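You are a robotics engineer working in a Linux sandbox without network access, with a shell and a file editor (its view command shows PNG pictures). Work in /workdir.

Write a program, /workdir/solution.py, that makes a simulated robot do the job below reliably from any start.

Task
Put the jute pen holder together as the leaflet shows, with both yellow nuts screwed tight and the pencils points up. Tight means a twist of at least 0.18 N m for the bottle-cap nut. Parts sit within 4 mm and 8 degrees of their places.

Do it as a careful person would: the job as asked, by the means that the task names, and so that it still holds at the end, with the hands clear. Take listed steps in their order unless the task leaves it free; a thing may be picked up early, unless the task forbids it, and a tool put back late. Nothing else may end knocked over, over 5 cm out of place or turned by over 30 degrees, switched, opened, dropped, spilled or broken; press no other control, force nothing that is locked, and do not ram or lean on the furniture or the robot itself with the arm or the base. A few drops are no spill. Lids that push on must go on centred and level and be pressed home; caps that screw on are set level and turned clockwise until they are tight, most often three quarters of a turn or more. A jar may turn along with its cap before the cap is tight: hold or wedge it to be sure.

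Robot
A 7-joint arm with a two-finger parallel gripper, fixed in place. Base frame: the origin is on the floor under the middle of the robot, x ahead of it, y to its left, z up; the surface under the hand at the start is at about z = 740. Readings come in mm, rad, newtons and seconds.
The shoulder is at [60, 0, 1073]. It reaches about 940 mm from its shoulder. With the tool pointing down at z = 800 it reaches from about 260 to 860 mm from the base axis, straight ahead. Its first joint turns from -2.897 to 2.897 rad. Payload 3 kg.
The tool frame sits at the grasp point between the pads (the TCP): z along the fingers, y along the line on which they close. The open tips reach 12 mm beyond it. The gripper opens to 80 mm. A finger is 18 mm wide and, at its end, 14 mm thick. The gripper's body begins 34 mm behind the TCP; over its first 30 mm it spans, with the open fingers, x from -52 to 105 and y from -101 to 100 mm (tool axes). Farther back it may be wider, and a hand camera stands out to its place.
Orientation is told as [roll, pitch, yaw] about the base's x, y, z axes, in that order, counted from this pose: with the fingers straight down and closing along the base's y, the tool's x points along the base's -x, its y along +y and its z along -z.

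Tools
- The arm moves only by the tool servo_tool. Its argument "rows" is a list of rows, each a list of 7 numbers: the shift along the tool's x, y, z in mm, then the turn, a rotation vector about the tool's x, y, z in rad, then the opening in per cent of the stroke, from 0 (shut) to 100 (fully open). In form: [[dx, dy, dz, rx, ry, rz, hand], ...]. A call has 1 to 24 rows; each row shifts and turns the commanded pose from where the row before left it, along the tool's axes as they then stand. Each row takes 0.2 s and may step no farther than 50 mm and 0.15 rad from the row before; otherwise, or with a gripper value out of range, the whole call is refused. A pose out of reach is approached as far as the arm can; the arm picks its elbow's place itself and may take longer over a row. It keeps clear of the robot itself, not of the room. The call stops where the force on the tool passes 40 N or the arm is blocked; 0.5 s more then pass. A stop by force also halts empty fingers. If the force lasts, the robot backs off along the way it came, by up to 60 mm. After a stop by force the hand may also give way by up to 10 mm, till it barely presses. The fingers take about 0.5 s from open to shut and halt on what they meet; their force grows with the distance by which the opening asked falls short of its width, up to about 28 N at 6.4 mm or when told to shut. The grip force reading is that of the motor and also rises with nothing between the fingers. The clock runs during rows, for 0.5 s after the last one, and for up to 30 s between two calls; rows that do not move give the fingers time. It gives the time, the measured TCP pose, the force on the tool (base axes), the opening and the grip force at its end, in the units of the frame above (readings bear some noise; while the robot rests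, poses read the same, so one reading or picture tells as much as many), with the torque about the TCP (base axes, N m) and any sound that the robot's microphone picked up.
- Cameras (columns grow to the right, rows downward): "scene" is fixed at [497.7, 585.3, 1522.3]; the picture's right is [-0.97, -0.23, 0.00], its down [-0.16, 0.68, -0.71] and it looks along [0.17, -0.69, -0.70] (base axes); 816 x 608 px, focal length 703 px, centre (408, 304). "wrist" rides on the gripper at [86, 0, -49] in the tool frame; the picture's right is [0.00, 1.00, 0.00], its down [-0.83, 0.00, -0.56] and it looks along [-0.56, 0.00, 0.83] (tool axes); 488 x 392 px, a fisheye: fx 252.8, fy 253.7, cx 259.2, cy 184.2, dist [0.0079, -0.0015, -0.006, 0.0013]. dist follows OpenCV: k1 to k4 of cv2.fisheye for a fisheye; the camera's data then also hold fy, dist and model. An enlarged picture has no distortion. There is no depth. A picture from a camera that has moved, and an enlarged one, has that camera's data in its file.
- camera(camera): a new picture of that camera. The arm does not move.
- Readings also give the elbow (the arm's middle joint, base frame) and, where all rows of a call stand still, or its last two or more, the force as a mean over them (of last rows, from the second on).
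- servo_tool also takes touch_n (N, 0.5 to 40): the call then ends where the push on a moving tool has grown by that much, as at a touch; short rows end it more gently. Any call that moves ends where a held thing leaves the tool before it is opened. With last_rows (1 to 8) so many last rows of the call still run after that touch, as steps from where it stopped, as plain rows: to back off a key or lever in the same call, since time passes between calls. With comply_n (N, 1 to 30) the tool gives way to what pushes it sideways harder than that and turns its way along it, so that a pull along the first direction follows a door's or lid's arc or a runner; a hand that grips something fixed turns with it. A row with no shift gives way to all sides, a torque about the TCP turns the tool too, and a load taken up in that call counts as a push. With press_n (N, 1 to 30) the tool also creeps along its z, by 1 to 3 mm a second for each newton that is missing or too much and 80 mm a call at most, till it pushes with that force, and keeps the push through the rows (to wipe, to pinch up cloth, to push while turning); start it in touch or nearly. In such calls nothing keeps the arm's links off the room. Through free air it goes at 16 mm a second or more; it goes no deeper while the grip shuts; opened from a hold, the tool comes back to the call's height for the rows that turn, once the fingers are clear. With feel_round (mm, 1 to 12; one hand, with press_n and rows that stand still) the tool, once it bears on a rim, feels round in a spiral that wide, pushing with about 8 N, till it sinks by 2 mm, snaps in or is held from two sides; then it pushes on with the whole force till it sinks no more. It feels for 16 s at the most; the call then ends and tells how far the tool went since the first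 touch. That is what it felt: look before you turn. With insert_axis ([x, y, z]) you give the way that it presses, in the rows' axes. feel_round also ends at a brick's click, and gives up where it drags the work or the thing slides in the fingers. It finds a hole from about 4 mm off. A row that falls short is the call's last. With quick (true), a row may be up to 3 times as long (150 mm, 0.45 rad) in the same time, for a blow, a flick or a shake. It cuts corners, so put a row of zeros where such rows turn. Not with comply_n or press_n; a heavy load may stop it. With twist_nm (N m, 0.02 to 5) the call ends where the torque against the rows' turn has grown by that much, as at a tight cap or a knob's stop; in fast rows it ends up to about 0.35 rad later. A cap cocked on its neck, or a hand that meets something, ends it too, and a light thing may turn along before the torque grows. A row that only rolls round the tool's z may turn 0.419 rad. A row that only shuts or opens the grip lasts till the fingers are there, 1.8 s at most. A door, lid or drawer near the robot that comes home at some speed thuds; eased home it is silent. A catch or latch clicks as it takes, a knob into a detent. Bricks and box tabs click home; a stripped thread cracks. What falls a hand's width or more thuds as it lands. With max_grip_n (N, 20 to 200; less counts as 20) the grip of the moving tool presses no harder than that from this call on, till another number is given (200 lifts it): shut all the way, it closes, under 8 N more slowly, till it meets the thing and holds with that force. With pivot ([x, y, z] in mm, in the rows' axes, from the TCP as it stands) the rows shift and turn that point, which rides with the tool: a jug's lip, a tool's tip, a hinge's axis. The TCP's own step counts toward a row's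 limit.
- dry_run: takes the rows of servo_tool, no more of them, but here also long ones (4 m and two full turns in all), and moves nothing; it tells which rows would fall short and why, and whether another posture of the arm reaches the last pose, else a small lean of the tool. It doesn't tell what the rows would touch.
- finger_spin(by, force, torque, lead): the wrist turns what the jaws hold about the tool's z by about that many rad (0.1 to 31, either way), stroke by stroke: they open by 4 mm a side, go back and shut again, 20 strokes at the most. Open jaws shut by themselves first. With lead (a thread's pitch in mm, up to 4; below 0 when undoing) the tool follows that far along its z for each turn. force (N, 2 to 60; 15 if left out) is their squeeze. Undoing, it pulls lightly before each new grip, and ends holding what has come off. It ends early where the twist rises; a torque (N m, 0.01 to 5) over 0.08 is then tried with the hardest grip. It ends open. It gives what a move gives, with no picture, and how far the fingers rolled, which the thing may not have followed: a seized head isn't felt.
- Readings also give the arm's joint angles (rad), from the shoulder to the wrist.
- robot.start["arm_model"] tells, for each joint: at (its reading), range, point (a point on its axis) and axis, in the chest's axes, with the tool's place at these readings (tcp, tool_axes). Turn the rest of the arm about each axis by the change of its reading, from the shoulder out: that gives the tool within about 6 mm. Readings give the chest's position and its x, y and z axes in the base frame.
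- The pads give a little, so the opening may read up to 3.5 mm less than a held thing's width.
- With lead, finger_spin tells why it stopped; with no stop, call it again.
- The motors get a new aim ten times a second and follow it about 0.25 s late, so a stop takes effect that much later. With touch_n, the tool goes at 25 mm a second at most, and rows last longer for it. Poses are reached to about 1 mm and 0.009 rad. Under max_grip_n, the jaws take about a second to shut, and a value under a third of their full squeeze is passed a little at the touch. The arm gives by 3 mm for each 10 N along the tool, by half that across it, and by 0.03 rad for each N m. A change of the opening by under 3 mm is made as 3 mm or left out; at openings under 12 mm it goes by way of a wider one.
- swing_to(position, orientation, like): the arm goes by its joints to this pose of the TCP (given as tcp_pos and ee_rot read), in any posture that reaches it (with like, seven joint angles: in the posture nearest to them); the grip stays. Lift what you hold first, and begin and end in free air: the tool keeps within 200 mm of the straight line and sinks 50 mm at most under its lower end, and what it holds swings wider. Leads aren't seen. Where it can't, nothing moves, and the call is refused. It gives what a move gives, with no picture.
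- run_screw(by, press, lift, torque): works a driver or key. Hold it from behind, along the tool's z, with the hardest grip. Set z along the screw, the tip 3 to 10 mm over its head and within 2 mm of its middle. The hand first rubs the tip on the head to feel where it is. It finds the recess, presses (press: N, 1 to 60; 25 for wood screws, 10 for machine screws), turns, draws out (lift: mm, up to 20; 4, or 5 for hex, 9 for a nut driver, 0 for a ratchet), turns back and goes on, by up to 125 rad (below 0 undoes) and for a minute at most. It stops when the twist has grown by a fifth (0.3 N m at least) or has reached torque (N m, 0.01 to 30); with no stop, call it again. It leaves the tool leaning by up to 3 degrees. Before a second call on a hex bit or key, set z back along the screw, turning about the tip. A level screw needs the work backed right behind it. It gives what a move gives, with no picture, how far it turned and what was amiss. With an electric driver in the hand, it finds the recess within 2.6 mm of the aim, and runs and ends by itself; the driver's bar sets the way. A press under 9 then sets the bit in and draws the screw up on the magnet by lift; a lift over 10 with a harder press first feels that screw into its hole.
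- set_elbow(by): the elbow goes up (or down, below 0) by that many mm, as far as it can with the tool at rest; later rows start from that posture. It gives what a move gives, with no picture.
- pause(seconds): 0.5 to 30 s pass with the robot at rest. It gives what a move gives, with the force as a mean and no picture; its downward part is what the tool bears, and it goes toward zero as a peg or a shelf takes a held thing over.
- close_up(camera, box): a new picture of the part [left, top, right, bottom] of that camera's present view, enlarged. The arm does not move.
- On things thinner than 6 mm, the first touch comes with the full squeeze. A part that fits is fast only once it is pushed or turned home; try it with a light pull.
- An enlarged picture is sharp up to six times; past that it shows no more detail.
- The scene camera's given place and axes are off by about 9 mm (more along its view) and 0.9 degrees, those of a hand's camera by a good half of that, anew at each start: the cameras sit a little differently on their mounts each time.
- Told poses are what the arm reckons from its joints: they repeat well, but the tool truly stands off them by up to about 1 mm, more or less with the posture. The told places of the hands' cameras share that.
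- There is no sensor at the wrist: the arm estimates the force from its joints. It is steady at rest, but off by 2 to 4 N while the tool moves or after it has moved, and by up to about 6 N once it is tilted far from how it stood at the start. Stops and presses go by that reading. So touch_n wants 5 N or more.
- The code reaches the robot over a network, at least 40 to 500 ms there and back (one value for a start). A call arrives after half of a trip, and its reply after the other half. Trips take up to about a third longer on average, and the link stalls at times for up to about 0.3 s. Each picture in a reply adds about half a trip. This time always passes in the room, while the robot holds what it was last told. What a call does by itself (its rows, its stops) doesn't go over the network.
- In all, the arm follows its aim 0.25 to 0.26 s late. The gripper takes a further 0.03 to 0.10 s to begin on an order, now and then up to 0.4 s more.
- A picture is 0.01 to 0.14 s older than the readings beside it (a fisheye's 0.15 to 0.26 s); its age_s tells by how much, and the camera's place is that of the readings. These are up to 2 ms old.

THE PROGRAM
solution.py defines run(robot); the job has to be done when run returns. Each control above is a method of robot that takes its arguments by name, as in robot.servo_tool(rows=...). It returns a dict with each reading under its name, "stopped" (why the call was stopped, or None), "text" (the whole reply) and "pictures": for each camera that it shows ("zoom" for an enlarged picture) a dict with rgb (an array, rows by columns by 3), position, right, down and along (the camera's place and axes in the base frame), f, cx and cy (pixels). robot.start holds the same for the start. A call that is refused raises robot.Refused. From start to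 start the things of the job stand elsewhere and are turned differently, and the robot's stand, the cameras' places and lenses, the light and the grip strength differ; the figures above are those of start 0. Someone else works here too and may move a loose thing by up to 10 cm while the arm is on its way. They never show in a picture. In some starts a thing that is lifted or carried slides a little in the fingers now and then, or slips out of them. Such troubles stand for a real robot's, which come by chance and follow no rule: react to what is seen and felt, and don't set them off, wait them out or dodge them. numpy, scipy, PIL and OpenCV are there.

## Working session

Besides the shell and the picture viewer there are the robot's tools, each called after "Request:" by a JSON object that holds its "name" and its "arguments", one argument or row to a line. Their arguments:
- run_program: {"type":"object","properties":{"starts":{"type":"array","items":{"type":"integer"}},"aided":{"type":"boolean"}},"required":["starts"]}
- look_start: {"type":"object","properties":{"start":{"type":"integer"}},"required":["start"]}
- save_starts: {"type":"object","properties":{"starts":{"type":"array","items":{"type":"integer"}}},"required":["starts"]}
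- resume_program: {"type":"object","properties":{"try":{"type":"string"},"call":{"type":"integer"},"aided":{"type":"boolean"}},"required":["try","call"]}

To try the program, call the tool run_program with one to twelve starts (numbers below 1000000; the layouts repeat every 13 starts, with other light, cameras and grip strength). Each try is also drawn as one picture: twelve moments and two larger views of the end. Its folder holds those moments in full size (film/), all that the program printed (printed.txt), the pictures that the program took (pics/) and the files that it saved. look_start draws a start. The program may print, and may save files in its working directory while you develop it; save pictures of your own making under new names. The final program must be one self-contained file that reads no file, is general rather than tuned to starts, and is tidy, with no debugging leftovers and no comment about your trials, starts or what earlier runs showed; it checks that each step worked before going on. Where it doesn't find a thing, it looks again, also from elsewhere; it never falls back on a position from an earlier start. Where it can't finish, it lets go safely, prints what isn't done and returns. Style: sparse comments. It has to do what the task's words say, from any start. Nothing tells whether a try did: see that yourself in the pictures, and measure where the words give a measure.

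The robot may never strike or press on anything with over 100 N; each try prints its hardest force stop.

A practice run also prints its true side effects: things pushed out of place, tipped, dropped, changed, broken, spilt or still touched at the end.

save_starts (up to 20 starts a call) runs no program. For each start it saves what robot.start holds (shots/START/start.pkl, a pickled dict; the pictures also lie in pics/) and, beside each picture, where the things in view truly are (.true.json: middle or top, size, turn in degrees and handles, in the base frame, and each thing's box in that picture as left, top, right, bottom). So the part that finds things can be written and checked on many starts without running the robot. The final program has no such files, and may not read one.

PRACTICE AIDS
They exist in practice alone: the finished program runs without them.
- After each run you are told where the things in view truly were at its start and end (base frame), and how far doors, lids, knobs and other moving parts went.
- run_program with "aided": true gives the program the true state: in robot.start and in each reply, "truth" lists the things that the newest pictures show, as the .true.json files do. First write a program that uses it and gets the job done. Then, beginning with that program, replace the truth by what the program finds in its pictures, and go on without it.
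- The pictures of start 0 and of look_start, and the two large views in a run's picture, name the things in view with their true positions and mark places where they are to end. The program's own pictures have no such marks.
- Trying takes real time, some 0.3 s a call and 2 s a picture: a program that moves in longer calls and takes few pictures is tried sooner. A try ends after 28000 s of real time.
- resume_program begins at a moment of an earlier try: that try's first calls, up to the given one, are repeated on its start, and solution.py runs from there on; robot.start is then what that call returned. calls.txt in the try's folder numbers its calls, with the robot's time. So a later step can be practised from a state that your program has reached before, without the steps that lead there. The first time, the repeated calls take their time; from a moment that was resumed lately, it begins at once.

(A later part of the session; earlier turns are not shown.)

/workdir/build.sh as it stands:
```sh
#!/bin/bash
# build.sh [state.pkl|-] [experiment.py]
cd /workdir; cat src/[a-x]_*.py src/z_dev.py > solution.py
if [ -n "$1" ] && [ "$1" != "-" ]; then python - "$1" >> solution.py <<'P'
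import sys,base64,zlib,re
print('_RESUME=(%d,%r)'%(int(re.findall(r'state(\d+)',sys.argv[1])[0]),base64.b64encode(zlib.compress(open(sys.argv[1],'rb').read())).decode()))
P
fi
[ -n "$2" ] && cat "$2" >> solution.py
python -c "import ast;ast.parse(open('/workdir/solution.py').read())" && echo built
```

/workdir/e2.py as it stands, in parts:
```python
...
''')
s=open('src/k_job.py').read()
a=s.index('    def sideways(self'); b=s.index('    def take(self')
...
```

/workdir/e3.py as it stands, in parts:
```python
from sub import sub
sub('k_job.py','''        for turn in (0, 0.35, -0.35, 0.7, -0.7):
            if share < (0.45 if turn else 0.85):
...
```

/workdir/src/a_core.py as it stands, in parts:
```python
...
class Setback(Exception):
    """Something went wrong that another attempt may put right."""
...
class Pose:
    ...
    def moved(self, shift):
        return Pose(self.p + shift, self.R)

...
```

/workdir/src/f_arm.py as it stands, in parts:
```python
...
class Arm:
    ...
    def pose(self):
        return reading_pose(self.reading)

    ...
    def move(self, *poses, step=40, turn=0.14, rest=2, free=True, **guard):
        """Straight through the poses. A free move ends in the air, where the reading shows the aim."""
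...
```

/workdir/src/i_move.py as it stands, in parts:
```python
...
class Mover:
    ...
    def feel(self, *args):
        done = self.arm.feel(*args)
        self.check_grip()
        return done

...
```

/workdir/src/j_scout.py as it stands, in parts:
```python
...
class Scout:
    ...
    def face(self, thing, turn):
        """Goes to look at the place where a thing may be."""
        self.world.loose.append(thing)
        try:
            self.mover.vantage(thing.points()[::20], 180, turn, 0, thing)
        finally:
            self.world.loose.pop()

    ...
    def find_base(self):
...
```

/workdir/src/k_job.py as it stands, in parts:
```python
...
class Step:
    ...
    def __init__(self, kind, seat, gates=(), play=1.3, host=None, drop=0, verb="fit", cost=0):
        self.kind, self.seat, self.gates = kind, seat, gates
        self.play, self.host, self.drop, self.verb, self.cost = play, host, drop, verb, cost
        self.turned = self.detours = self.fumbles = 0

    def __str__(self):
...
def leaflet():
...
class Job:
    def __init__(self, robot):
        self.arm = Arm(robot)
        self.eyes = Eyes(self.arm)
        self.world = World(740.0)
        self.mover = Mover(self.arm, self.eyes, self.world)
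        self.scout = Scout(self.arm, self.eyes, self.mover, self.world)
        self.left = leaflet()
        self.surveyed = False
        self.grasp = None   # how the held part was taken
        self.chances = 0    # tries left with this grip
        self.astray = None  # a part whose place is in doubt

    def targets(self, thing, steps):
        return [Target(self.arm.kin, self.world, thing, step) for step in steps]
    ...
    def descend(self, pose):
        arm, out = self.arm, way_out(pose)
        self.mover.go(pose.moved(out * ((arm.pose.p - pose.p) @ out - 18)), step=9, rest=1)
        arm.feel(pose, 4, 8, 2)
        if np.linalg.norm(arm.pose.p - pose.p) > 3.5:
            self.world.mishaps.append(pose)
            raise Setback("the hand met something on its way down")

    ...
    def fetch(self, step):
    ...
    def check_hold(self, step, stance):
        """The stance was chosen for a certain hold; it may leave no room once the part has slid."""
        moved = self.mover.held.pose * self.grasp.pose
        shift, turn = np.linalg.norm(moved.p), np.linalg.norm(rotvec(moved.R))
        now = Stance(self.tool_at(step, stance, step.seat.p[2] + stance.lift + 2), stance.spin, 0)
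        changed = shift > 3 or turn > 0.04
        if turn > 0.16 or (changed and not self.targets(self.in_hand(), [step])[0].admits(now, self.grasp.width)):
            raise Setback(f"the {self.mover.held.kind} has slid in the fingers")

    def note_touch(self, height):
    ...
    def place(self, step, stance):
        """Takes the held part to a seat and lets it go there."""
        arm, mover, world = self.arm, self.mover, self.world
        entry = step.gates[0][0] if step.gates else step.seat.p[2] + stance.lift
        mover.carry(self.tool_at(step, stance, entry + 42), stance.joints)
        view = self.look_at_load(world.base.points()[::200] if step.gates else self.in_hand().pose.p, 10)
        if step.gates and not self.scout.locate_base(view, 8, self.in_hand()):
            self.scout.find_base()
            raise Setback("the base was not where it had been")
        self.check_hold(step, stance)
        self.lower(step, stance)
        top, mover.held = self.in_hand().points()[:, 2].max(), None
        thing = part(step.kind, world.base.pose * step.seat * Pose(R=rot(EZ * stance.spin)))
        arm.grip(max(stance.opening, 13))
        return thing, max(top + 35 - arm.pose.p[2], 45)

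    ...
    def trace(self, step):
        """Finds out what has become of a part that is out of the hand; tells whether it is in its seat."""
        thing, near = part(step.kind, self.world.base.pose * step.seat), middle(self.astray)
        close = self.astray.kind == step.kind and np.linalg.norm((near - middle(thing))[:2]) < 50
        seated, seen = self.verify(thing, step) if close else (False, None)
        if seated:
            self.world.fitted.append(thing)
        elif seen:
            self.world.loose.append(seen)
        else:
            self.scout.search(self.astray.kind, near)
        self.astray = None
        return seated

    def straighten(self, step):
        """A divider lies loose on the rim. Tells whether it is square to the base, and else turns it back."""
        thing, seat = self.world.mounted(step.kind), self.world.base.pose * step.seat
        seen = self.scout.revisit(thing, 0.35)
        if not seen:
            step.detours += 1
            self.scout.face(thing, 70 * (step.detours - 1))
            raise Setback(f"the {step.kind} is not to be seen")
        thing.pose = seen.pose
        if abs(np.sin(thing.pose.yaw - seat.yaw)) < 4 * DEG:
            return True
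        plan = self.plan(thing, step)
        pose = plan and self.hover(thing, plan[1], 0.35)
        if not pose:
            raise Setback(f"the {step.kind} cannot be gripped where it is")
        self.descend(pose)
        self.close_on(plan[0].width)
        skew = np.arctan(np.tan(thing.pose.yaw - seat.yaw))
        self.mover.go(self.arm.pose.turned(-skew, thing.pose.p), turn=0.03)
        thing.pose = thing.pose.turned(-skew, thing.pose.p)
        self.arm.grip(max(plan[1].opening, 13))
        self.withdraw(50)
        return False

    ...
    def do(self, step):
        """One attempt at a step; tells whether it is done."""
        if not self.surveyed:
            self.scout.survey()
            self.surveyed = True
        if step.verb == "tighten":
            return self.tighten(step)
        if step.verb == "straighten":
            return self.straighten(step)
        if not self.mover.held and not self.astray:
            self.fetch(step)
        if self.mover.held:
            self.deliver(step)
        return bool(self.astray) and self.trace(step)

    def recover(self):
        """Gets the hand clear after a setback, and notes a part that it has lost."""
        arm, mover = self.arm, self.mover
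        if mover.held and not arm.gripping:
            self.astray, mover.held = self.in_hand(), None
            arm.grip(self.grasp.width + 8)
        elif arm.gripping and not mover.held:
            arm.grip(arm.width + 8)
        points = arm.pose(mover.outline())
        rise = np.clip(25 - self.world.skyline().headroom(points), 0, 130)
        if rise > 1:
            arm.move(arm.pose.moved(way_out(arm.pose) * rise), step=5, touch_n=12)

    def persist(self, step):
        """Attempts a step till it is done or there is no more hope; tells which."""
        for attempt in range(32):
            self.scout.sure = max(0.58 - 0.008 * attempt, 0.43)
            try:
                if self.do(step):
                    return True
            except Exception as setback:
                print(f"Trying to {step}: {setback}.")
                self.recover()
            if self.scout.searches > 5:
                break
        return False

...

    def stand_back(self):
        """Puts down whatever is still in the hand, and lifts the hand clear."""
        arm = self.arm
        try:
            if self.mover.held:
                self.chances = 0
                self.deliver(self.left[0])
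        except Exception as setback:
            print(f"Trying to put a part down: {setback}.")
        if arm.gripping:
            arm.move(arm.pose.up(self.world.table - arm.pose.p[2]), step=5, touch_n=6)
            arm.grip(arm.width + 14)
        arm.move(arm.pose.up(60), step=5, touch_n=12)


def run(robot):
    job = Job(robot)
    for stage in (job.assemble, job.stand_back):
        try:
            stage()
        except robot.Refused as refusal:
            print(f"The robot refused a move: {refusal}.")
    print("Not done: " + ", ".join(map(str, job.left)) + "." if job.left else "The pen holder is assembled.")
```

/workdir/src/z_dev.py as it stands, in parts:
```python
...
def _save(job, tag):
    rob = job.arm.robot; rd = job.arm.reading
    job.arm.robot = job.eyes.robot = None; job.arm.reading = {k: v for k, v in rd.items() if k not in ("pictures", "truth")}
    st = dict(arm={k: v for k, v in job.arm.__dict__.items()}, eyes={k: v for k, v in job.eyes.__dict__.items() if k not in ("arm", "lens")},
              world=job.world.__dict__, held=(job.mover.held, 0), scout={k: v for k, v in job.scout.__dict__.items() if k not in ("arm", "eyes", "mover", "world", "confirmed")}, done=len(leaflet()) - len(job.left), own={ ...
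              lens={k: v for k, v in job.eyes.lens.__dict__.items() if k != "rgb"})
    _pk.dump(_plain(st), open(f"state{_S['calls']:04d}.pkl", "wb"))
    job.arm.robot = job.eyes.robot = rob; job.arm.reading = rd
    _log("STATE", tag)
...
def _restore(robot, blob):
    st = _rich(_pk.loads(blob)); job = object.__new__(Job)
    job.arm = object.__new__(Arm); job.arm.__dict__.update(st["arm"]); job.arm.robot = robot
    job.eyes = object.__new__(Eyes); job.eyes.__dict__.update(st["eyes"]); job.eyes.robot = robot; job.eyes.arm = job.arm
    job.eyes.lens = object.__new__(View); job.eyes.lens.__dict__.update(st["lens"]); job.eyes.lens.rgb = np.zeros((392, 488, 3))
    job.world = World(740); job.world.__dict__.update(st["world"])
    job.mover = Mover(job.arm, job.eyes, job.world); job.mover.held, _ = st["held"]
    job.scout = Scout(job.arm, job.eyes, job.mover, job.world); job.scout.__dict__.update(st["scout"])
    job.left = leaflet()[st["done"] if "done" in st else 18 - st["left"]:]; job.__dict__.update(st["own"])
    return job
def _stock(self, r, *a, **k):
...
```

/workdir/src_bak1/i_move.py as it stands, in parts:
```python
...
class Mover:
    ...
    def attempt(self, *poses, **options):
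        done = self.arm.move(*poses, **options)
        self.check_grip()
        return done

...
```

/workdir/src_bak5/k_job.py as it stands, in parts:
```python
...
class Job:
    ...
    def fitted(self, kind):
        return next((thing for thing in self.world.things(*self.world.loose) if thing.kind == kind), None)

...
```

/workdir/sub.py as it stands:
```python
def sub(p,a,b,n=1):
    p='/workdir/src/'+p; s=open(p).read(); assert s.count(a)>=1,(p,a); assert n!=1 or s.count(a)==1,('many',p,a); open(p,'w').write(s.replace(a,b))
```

View /workdir/v/a.png

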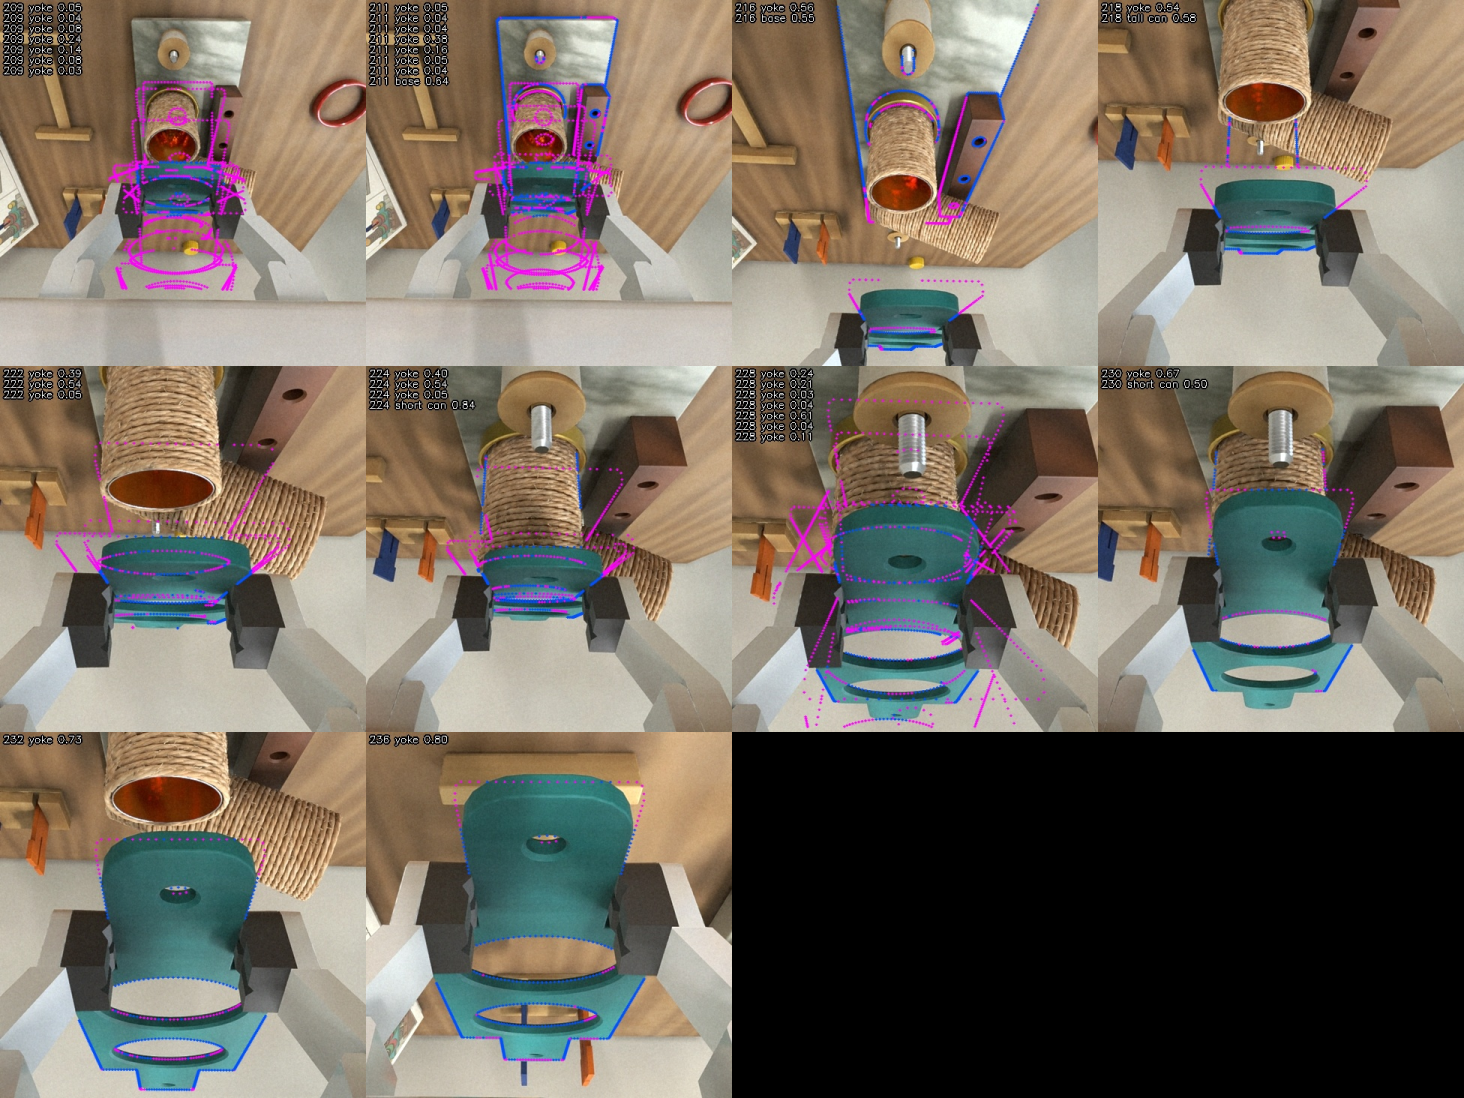

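```bash
cd /workdir && n=0; for d in runs/0*_start*; do if [ -f $d/log.txt ] && ! grep -q FORCED $d/log.txt && grep -q "=== STEP fit the yoke\|=== STEP.*yoke" $d/log.txt && head -1 $d/log.txt | grep -q "^\[   0"; then n=$((n+1)); m=$(grep -m1 -B6 "SETBACK.*yoke" $d/log.txt | grep "SETBACK\|stopped\|tilt [0-9]* mine" | tail -2 | sed 's/.*\] *//' | cut -c1-70 | tr '\n' '|'); s=$(grep -m1 "SEARCH yoke" $d/log.txt | sed 's/.*SEARCH//'); [ -n "$m" ] && echo "$d $m $s"; fi; done; echo total $n; grep -h "yoke" runs/040_*/printed.txt
echo; for d in runs/0*_start*; do if [ -f $d/log.txt ] && head -1 $d/log.txt | grep -q "^\[   0"; then awk -v d=$d '/FORCED/{f=1} /taken width/{t=$0; sub(/\].*/,"",t); n=split(t,a," "); t0=a[n]; f=0; seen=0} /SETBACK.*slipped out/{ if(!f && !seen){s=$0; sub(/\].*/,"",s); n=split(s,a," "); k=$0; sub(/.*the /,"",k); sub(/ slipped.*/,"",k); printf "%s %s +%.1f; ", substr(d,6), k, a[n]-t0; seen=1} }' $d/log.txt; fi; done
```

```text
runs/018_start5 !!! SETBACK the nut is not down on the yoke| 
runs/019_start51 |!!! SETBACK the yoke slipped out|  yoke [567.03 331.3  915.64]
runs/023_start54 tilt 0 mine 0.5|!!! SETBACK the nut is not down on the yoke| 
runs/048_start120 tilt 31 mine 31.4|!!! SETBACK the yoke does not sit in the hand as it should|  yoke [663.8  360.89 865.65]
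total 63
Trying to fit the yoke: the yoke slipped out.
Not done: fit the reel, fit the yoke, fit the nut, tighten the nut, fit the nut, tighten the nut, fit the red bangle, fit the green bangle, fit the green bangle, fit the red bangle, fit the orange divider, straighten the orange divider, fit the blue divider, straighten the orange divider, straighten the blue divider, straighten the orange divider, fit the red pencil, fit the yellow pencil, fit the blue pencil.

019_start43 green bangle +49.1; 019_start44 short can +113.6; 019_start45 green bangle +4.6; 019_start51 yoke +4.3; 024_start67 nut +3.7; 024_start73 short can +3.6; 034_start263 reel +3.4; 034_start268 short can +137.6; 034_start303 reel +6.6; 034_start303 green bangle +3.7; 034_start318 nut +183.5; 034_start318 yellow pencil +49.8; 039_start91 red bangle +4.5; 043_start105 reel +29.3; 043_start111 red bangle +36.1; 043_start111 blue divider +4.1; 048_start120 yoke +3.7; 
```

```bash
cd /workdir && cp -r src src_bak11 && python - <<'E'
from sub import sub
sub('k_job.py','''        self.turned = self.detours = self.fumbles = 0
''','''        self.attempts = self.detours = self.fumbles = self.turned = 0
''')
sub('k_job.py','''        self.left = leaflet()
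''','''        self.left, self.skipped, self.fitted_by = leaflet(), [], {}
''')
sub('k_job.py','''        self.astray = None  # a part whose place is in doubt
''','''        self.astray = None  # a part whose place is in doubt
        self.shaken = []    # fitted parts that a mishap may have upset
''')
sub('k_job.py','''        arm.feel(pose, 4, 8, 2)
''','''        arm.move(*(pose.moved(out * gap) for gap in (4.5, 3, 1.5, 0)), step=4, free=False, touch_n=8)
''')
sub('k_job.py','''            raise Setback(f"the {self.mover.held.kind} has slid in the fingers")
''','''            self.chances *= step.kind != "yoke" or turn < 0.16
            raise Setback(f"the {step.kind} has slid in the fingers")
''')
sub('k_job.py','''            self.world.fitted.append(thing)
        elif seen:
''','''            self.world.fitted.append(thing)
            self.fitted_by[step.kind] = step
        elif seen:
''')
sub('k_job.py','''    def straighten(self, step):
''','''    def reopen(self, thing):
        """Puts the step of a fitted part back on the list; it begins with a look at the seat."""
        self.world.fitted.remove(thing)
        self.left.insert(0, self.fitted_by[thing.kind])
        self.astray = thing
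        self.scout.face(thing, 0)

    def straighten(self, step):
''')
sub('k_job.py','''            self.scout.find_base()
            raise Setback("the nut is not to be seen on its stud")
''','''            self.scout.find_base()
            if step.attempts > 1 and not step.turned:
                self.reopen(nut)
            raise Setback("the nut is not to be seen on its stud")
''')
sub('k_job.py','''        if not self.mover.held and not self.astray:
            self.fetch(step)
''','''        if not self.mover.held and not self.astray:
            if self.shaken:
                self.reopen(self.shaken.pop())
                return False
            self.fetch(step)
''')
sub('k_job.py','''        arm, mover = self.arm, self.mover
        if mover.held and not arm.gripping:
''','''        arm, mover, fitted = self.arm, self.mover, self.world.fitted
        if all(thing.kind != "yoke" for thing in fitted):
            self.shaken = [thing for thing in fitted if thing.kind.endswith("can")]
        if mover.held and not arm.gripping:
''')
s=open('src/k_job.py').read()
a=s.index('    def persist(self, step):'); b=s.index('    def stand_back(self):')
s=s[:a]+'''    def attempt(self, step):
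        self.scout.sure = max(0.58 - 0.008 * step.attempts, 0.43)
        step.attempts += 1
        try:
            if self.do(step):
                self.left.remove(step)
                self.world.mishaps.clear()
        except Exception as setback:
            print(f"Trying to {step}: {setback}.")
            self.recover()

    def assemble(self):
        """Attempts each step till it is done or there is no more hope."""
        while self.left and self.scout.searches < 6:
            step = self.left[0]
            if step.attempts < (40 if step.verb == "fit" else 16):
                self.attempt(step)
            elif step.verb == "straighten":
                self.skipped.append(self.left.pop(0))
            else:
                break

'''+s[b:]
s=s.replace('''    print("Not done: " + ", ".join(map(str, job.left)) + "." if job.left else "The pen holder is assembled.")''','''    undone = ", ".join(map(str, job.skipped + job.left))
    print(f"Not done: {undone}." if undone else "The pen holder is assembled.")''')
open('src/k_job.py','w').write(s)
z=open('src/z_dev.py').read()
z=z.replace('done=len(leaflet()) - len(job.left),','todo=[[(str(s), *s.seat.p) for s in leaflet()].index((str(t), *t.seat.p)) for t in job.left],')
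z=z.replace('"scout", "left")}','"scout", "left", "fitted_by", "skipped", "shaken")}')
z=z.replace('''    job.left = leaflet()[st["done"] if "done" in st else 18 - st["left"]:]; job.__dict__.update(st["own"])
''','''    job.left = [leaflet()[i] for i in st["todo"]] if "todo" in st else leaflet()[st["done"] if "done" in st else 18 - st["left"]:]; job.__dict__.update(st["own"])
    job.skipped, job.shaken = [], []; job.fitted_by = {s.kind: s for s in leaflet()[:max(2, 22 - len(job.left))] if s.verb == "fit"}
''')
open('src/z_dev.py','w').write(z)
E
cat > x_one.py <<'E'
_LIM=[12,2600]
def _experiment(job):
    s=job.left[0]
    while s in job.left and job.left[0].attempts<16 and job.scout.searches<3: job.attempt(job.left[0])
    job.stand_back()
E
./build.sh runs/048_start120/state0209.pkl x_one.py; grep -B40 -A3 "SETBACK" runs/048_start113/log.txt | grep -v STATE| cut -c1-140 | tail -24; python an.py 048_start113 | tail -4 | cut -c1-900
```

```text
built
[ 684 1184.5]     fit blue pencil    sh 0.85 d [-0.   -0.    0.13] deg [ 0.  0. -0.] 0.1s
[ 684 1184.5]         truth err [-0.81 -1.38  0.63] tilt 1 mine 0.4
[ 684 1184.5]     fit base           sh 0.76 d [ 0.   -0.31  0.21] deg [ 0.  0. -0.] 0.6s
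[ 684 1184.5]         truth err [ 0.24 -0.63 -0.07] tilt 0 mine 0.0
[ 684 1184.5]   sight (46, 'base') foot 55.3 offset [ 0.   -0.31  0.  ]
[ 687 1190.3]       move STOP err [-0.09 -0.49  6.27] mrad [-2.  5. -2.] F [1.7, -2.2, 4.0] touch
[ 687 1190.3]   touch error 0.7
[ 689 1191.8]     fit blue pencil    sh 0.88 d [-0.    0.01 -0.19] deg [-0.2  0.   0. ] 0.1s
[ 689 1191.8]         truth err [-0.99 -0.65  0.34] tilt 0 mine 0.2
[ 689 1191.8]     fit base           sh 0.77 d [ 0.1  -0.17  0.29] deg [ 0.  0. -0.] 0.6s
[ 689 1191.8]         truth err [ 0.34 -0.5   0.01] tilt 0 mine 0.0
[ 689 1191.8]   sight (46, 'base') foot 54.0 offset [ 0.1  -0.17  0.  ]
[ 692 1197.5]       move STOP err [ 0.42 -0.42  7.48] mrad [ 2. -3.  7.] F [2.0, -2.0, 2.2] touch
[ 692 1197.5]   touch error -0.5
[ 694 1199.0]     fit blue pencil    sh 0.89 d [-0.    0.01  0.06] deg [ 0.1  0.  -0. ] 0.1s
[ 694 1199.0]         truth err [-0.39 -1.19  0.19] tilt 0 mine 0.2
[ 694 1199.0]     fit base           sh 0.76 d [ 0.05 -0.24  0.11] deg [ 0.  0. -0.] 0.6s
[ 694 1199.0]         truth err [ 0.28 -0.57 -0.17] tilt 0 mine 0.0
[ 694 1199.0]   sight (46, 'base') foot 55.0 offset [ 0.05 -0.24  0.  ]
[ 697 1204.9]       move STOP err [-0.26 -0.2   7.64] mrad [-3.  2. -2.] F [2.2, -1.5, 2.1] touch
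[ 697 1204.9]   touch error -0.6
[ 698 1206.4] !!! SETBACK the blue pencil does not pass the base
[ 699 1209.8]       move ok err [-0.59 -0.1   0.24] mrad [0. 0. 0.] F [1.4, -1.3, 0.8] touch
[ 699 1209.8] === STEP fit the blue pencil [ 42. -41.  20.]
 568 red pencil     c1.0+0.4 t54 rm3.4 sl 137: 96 |put c0.2 rm10.0 l0: 98 b81 80 b90 78 > STOP2 low21.1 96 True
 595 yellow pencil  c0.0+0.4 t54 rm3.3 sl 87: 98 |put c0.1 rm12.0 l0: 99 b82 81 b84 STOP6 <touch error 1.4> 80(e3.5) b84 STOP8 <touch error -1.2> 77 b83 78 > STOP2 low21.3 79 True
 632 blue pencil    c0.0+0.4 t54 rm3.3 sl 158: 98 |put c0.1 rm12.0 l0: 86(e2.2) b85 84(e1.9) b75 STOP8 <touch error -0.9> 82 b75 STOP5 <touch error 1.7> 85(e4.1) b75 STOP7 <touch error 0.1> 82(e4.0) b76 STOP8 <touch error -1.2> 84(e1.7) b75 STOP6 <touch error 1.5> 85(e4.4) b76 STOP9 <touch error -1.5> 85 b72 STOP7 <touch error 0.1> 85(e1.7) b76 STOP6 <touch error 0.7> 88 b77 STOP7 <touch error -0.5> 89 b76 STOP8 <touch error -0.6> <!!! SETBACK the blue pencil does not pass the base>
 699 blue pencil    |put c0.1 rm12.0 l0: 87 b84 89 b76 84 > STOP2 low21.3 86 True
```

Request:
{"name": "resume_program", "arguments": {
  "try": "048_start120",
  "call": 209,
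  "aided": true
}}

```text
start 120: the program ran to its end; ended at 692 s after 204 calls; force stops 0; side effects: none; picture: runs/049_start120/film.png
truly, at the start (base frame, mm): marble pen holder base middle [508.0, 405.0, 773.0], turned -88.0 degrees; tall twine-wound can middle [293.0, 559.0, 798.0], turned -110.0 degrees; short twine-wound can middle [367.0, 645.0, 775.0], turned -180.0 degrees; white cotton reel middle [336.0, 451.0, 757.0], turned 21.0 degrees; white cotton reel middle [377.0, 229.0, 757.0], turned -142.0 degrees; plywood yoke middle [662.0, 361.0, 758.0], turned -90.0 degrees; red bangle middle [325.0, 367.0, 746.0], turned 68.0 degrees; green bangle middle [311.0, 166.0, 746.0], turned 179.0 degrees; green bangle middle [450.0, 170.0, 746.0], turned 99.0 degrees; red bangle middle [781.0, 153.0, 746.0], turned 171.0 degrees; orange divider middle [626.0, 566.0, 772.0], turned -90.0 degrees; blue divider middle [670.0, 566.0, 772.0], turned -90.0 degrees; red colouring pencil middle [636.0, 142.0, 758.0], turned 180.0 degrees; yellow colouring pencil middle [670.0, 142.0, 758.0], turned 0.0 degrees; blue colouring pencil middle [598.0, 142.0, 758.0], turned 0.0 degrees; bottle-cap nut middle [473.0, 706.0, 747.0], turned -72.0 degrees
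truly, at the end (base frame, mm): marble pen holder base middle [508.0, 405.0, 773.0], turned -88.0 degrees; tall twine-wound can middle [523.0, 439.0, 816.0], turned -134.0 degrees; short twine-wound can middle [525.0, 373.0, 793.0], turned 140.0 degrees; white cotton reel middle [520.0, 510.0, 775.0], turned 66.0 degrees; white cotton reel middle [527.0, 301.0, 775.0], turned 130.0 degrees; plywood yoke middle [524.0, 405.0, 794.0], turned -89.0 degrees; red bangle middle [325.0, 367.0, 746.0], turned 68.0 degrees; green bangle middle [311.0, 166.0, 746.0], turned 179.0 degrees; green bangle middle [450.0, 170.0, 746.0], turned 99.0 degrees; red bangle middle [781.0, 153.0, 746.0], turned 171.0 degrees; orange divider middle [626.0, 566.0, 772.0], turned -90.0 degrees; blue divider middle [670.0, 566.0, 772.0], turned -90.0 degrees; red colouring pencil middle [636.0, 142.0, 758.0], turned 180.0 degrees; yellow colouring pencil middle [670.0, 142.0, 758.0], turned 0.0 degrees; blue colouring pencil middle [598.0, 142.0, 758.0], turned 0.0 degrees; bottle-cap nut middle [473.0, 706.0, 747.0], turned -72.0 degrees
Trying to fit the yoke: the yoke has slid in the fingers.
Trying to fit the tall can: the tall can has slid in the fingers.
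calls 413 clock 691.5 left 17 setbacks 2
```

```bash
cd /workdir && python an.py 049_start120 | cut -c1-420
```

```text
##### 049_start120

 209 yoke           |put c1.0 rm5.5 l0: 53(e5.4) b66 <!!! SETBACK the yoke has slid in the fingers>
 212 yoke           72(e5.1) |put c2.6 rm2.8 l0: 74(e4.2) low16.5
 223 yoke          
 227 tall can       22 b63 25 b61 15 <SEARCH tall can [522.77 437.98 816.69]> 78 <CONFIRM True tall can [493.5 435.3 806.1] tilt 65 TRUTH [([494.0, 436.0, 806.0], -98.0, 65)]> False
 250 tall can      
 253 short can      85 True
 254 tall can       c0.4+0.1 t-20 rm12.0 sl 209: 93 |put c0.0 rm12.0 l0: 45(e11.7) b41 63 b93 <!!! SETBACK the tall can has slid in the fingers>
 272 tall can       |put c0.2 rm12.0 l0: 50 b72 50 b83 STOP5 <touch error 2.0> 62 b86 STOP1 67(e6.4) > low18.2 16 b90 26 b72 13 <SEARCH tall can [523.35 438.2  816.69]> 83(e1.7) <CONFIRM True tall can [605.9 438.5 765. ] tilt 90 TRUTH [([606.0, 440.0, 765.0], 161.0, 90)]> False
 315 tall can      
 318 short can      90 True
 319 tall can       <planning rough=True True 5.1s> STOPOVER c7.5+8.0 t-68 rm1.4 sl 5: 86 87(e3.6) |put c0.3 rm12.0 l0: 77(e4.2) STOP4 low2.3
 342 tall can       c0.0+0.0 t-0 rm12.0 sl 213: 99
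 349 tall can       c0.0+0.0 t-0 rm12.0 sl 215: 99 |put c0.0 rm12.0 l0: 88 b85 91 b90 90 > low18.6 91 True
 372 yoke           c2.6+0.3 t-0 rm5.5 sl 133: 82
 376 yoke           c4.2+0.3 t8 rm3.7 sl 145: 82 |put c0.2 rm12.0 l0: 72(e2.4) b65 69(e2.0) t93 78 > 76 s97 82 > 84 b77 69 > STOP1 low52.4 71 True
```

```bash
cd /workdir && cat > t_gate.py <<'E'
import glob,re,collections,numpy as np
num=lambda s:np.array([float(x) for x in re.findall(r'-?\d+\.?\d*',s)])
C=collections.defaultdict(list); seqs=[]
for d in sorted(glob.glob('runs/0[3-9]*_start*/log.txt'))+sorted(glob.glob('runs/02[3-9]*_start*/log.txt')):
    kind=None;t=[]
    for l in open(d):
        if '=== STEP' in l: kind=l.split(' the ')[1].split(' [')[0]
        if 'touch error' in l: t.append(float(l.split()[-1]))
        if 'passed foot' in l or 'does not pass' in l:
            C[kind.split()[-1] if 'divider' not in kind else kind].append(len(t))
            if len(t)>1 or (t and 'pencil' in kind): seqs.append((d[5:-8],kind,t))
            t=[]
for k,v in C.items(): print(k,len(v),sorted(collections.Counter(v).items()))
for s in seqs: print(*s)
E
python t_gate.py
```

```text
reel 164 [(0, 160), (1, 4)]
can 164 [(0, 163), (1, 1)]
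yoke 249 [(0, 249)]
nut 151 [(0, 138), (1, 1), (2, 6), (3, 2), (4, 2), (6, 2)]
bangle 299 [(0, 299)]
orange divider 74 [(0, 74)]
blue divider 154 [(0, 153), (1, 1)]
pencil 219 [(0, 199), (1, 5), (2, 8), (3, 1), (4, 3), (8, 1), (10, 2)]
034_start256 yellow pencil [2.1, -1.0]
034_start263 nut [1.6, 0.6]
034_start268 red pencil [0.4]
034_start268 yellow pencil [1.5, -1.5]
034_start303 nut [1.9, -1.2]
034_start318 nut [1.4, -0.6, 0.3, -1.2, 0.9, -0.9]
039_start100 nut [2.0, -0.6, 0.1, -0.9]
039_start90 nut [1.3, -0.9]
039_start92 red pencil [-2.4]
039_start99 blue pencil [0.1, 0.4]
043_start101 yellow pencil [2.1, -0.4, -0.6, -0.4]
043_start103 nut [1.7, -0.8]
043_start103 red pencil [1.4, -0.1, 0.3, 0.0]
043_start105 red pencil [0.2]
043_start107 nut [1.1, 1.4, -0.4]
048_start113 yellow pencil [1.4, -1.2]
048_start113 blue pencil [-0.9, 1.7, 0.1, -1.2, 1.5, -1.5, 0.1, 0.7, -0.5, -0.6]
048_start114 yellow pencil [1.4, 0.6, 0.6, 0.7]
048_start116 blue pencil [1.1, -1.7, -0.2]
048_start118 yellow pencil [-0.3, 0.1]
024_start66 nut [1.9, -0.2, 0.6, -0.9]
024_start66 red pencil [2.3, -1.5]
024_start74 yellow pencil [0.4, 0.3, 0.3, 0.8, 0.5, 0.8, 0.7, 0.9, 0.4, 0.6]
024_start74 yellow pencil [0.9, 0.3, 0.2, 0.2, 0.2, 0.2, 0.6, 0.5]
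024_start76 blue pencil [0.5]
026_start77 yellow pencil [1.7, -1.8]
026_start78 yellow pencil [0.2]
026_start80 nut [2.7, -0.1]
026_start82 nut [1.9, -1.2, 1.3, -1.3, -0.6, 0.2]
026_start84 nut [1.1, -0.3]
026_start84 yellow pencil [2.0, -1.8]
026_start88 nut [2.9, 0.2, 0.2]
```

```bash
cd /workdir && ls && wc -l src/*.py && cat build.sh && cat x_base.py
```

```text
an.py
b_conf.py
build.sh
cal.pkl
conf.pkl
dev.py
e1.py
e2.py
e3.py
e4.py
e5.py
e6.py
exp0.py
exp1.py
exp2.py
exp3.py
false.pkl
final_v1.py
frames.pkl
g_conf.py
im2.py
ims.py
layouts.pkl
light.pkl
mk_conf.py
mock.py
mont.py
pics
r0.pkl
r0h.pkl
r1.pkl
r1h.pkl
r2.pkl
replay.py
runs
s_conf.py
shots
solution.py
src
src_bak1
src_bak10
src_bak11
src_bak2
src_bak3
src_bak4
src_bak5
src_bak6
src_bak7
src_bak8
src_bak9
start0
sub.py
survey_load.py
survey_load2.py
t1.py
t_106.py
t_108.py
t_110.py
t_110b.py
t_cal.py
t_cal2.py
t_clut.py
t_col.py
t_det.py
t_dim.py
t_dim2.py
t_div.py
t_div2.py
t_drag.py
t_drag2.py
t_dry.py
t_exit.py
t_false.py
t_fb.py
t_fing.py
t_free.py
t_gate.py
t_hand.py
t_hit.py
t_leaf.py
t_lie.py
t_light.py
t_map.py
t_marg.py
t_pads.py
t_pads2.py
t_plan.py
t_reel.py
t_route.py
t_srch.py
t_stock.py
t_top.py
t_tum.py
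t_tw.py
t_wb.py
t_x.py
t_y.py
tab.py
tl.py
v
v_conf.py
wb.pkl
wd.py
x1.py
x_base.py
x_div.py
x_drag.py
x_drop.py
x_drop2.py
x_lay.py
x_leaf.py
x_one.py
x_str.py
x_str2.py
x_tmp.py
x_two.py
   178 src/a_core.py
    65 src/b_view.py
   137 src/c_solid.py
    85 src/d_parts.py
   216 src/e_fit.py
   142 src/f_arm.py
   140 src/g_chart.py
    88 src/g_world.py
   319 src/h_plan.py
   146 src/i_move.py
   412 src/j_scout.py
   574 src/k_job.py
   169 src/z_dev.py
  2671 total
#!/bin/bash
# build.sh [state.pkl|-] [experiment.py]
cd /workdir; cat src/[a-x]_*.py src/z_dev.py > solution.py
if [ -n "$1" ] && [ "$1" != "-" ]; then python - "$1" >> solution.py <<'P'
import sys,base64,zlib,re
print('_RESUME=(%d,%r)'%(int(re.findall(r'state(\d+)',sys.argv[1])[0]),base64.b64encode(zlib.compress(open(sys.argv[1],'rb').read())).decode()))
P
fi
[ -n "$2" ] && cat "$2" >> solution.py
python -c "import ast;ast.parse(open('/workdir/solution.py').read())" && echo built
_LIM = [10, 3000]
```

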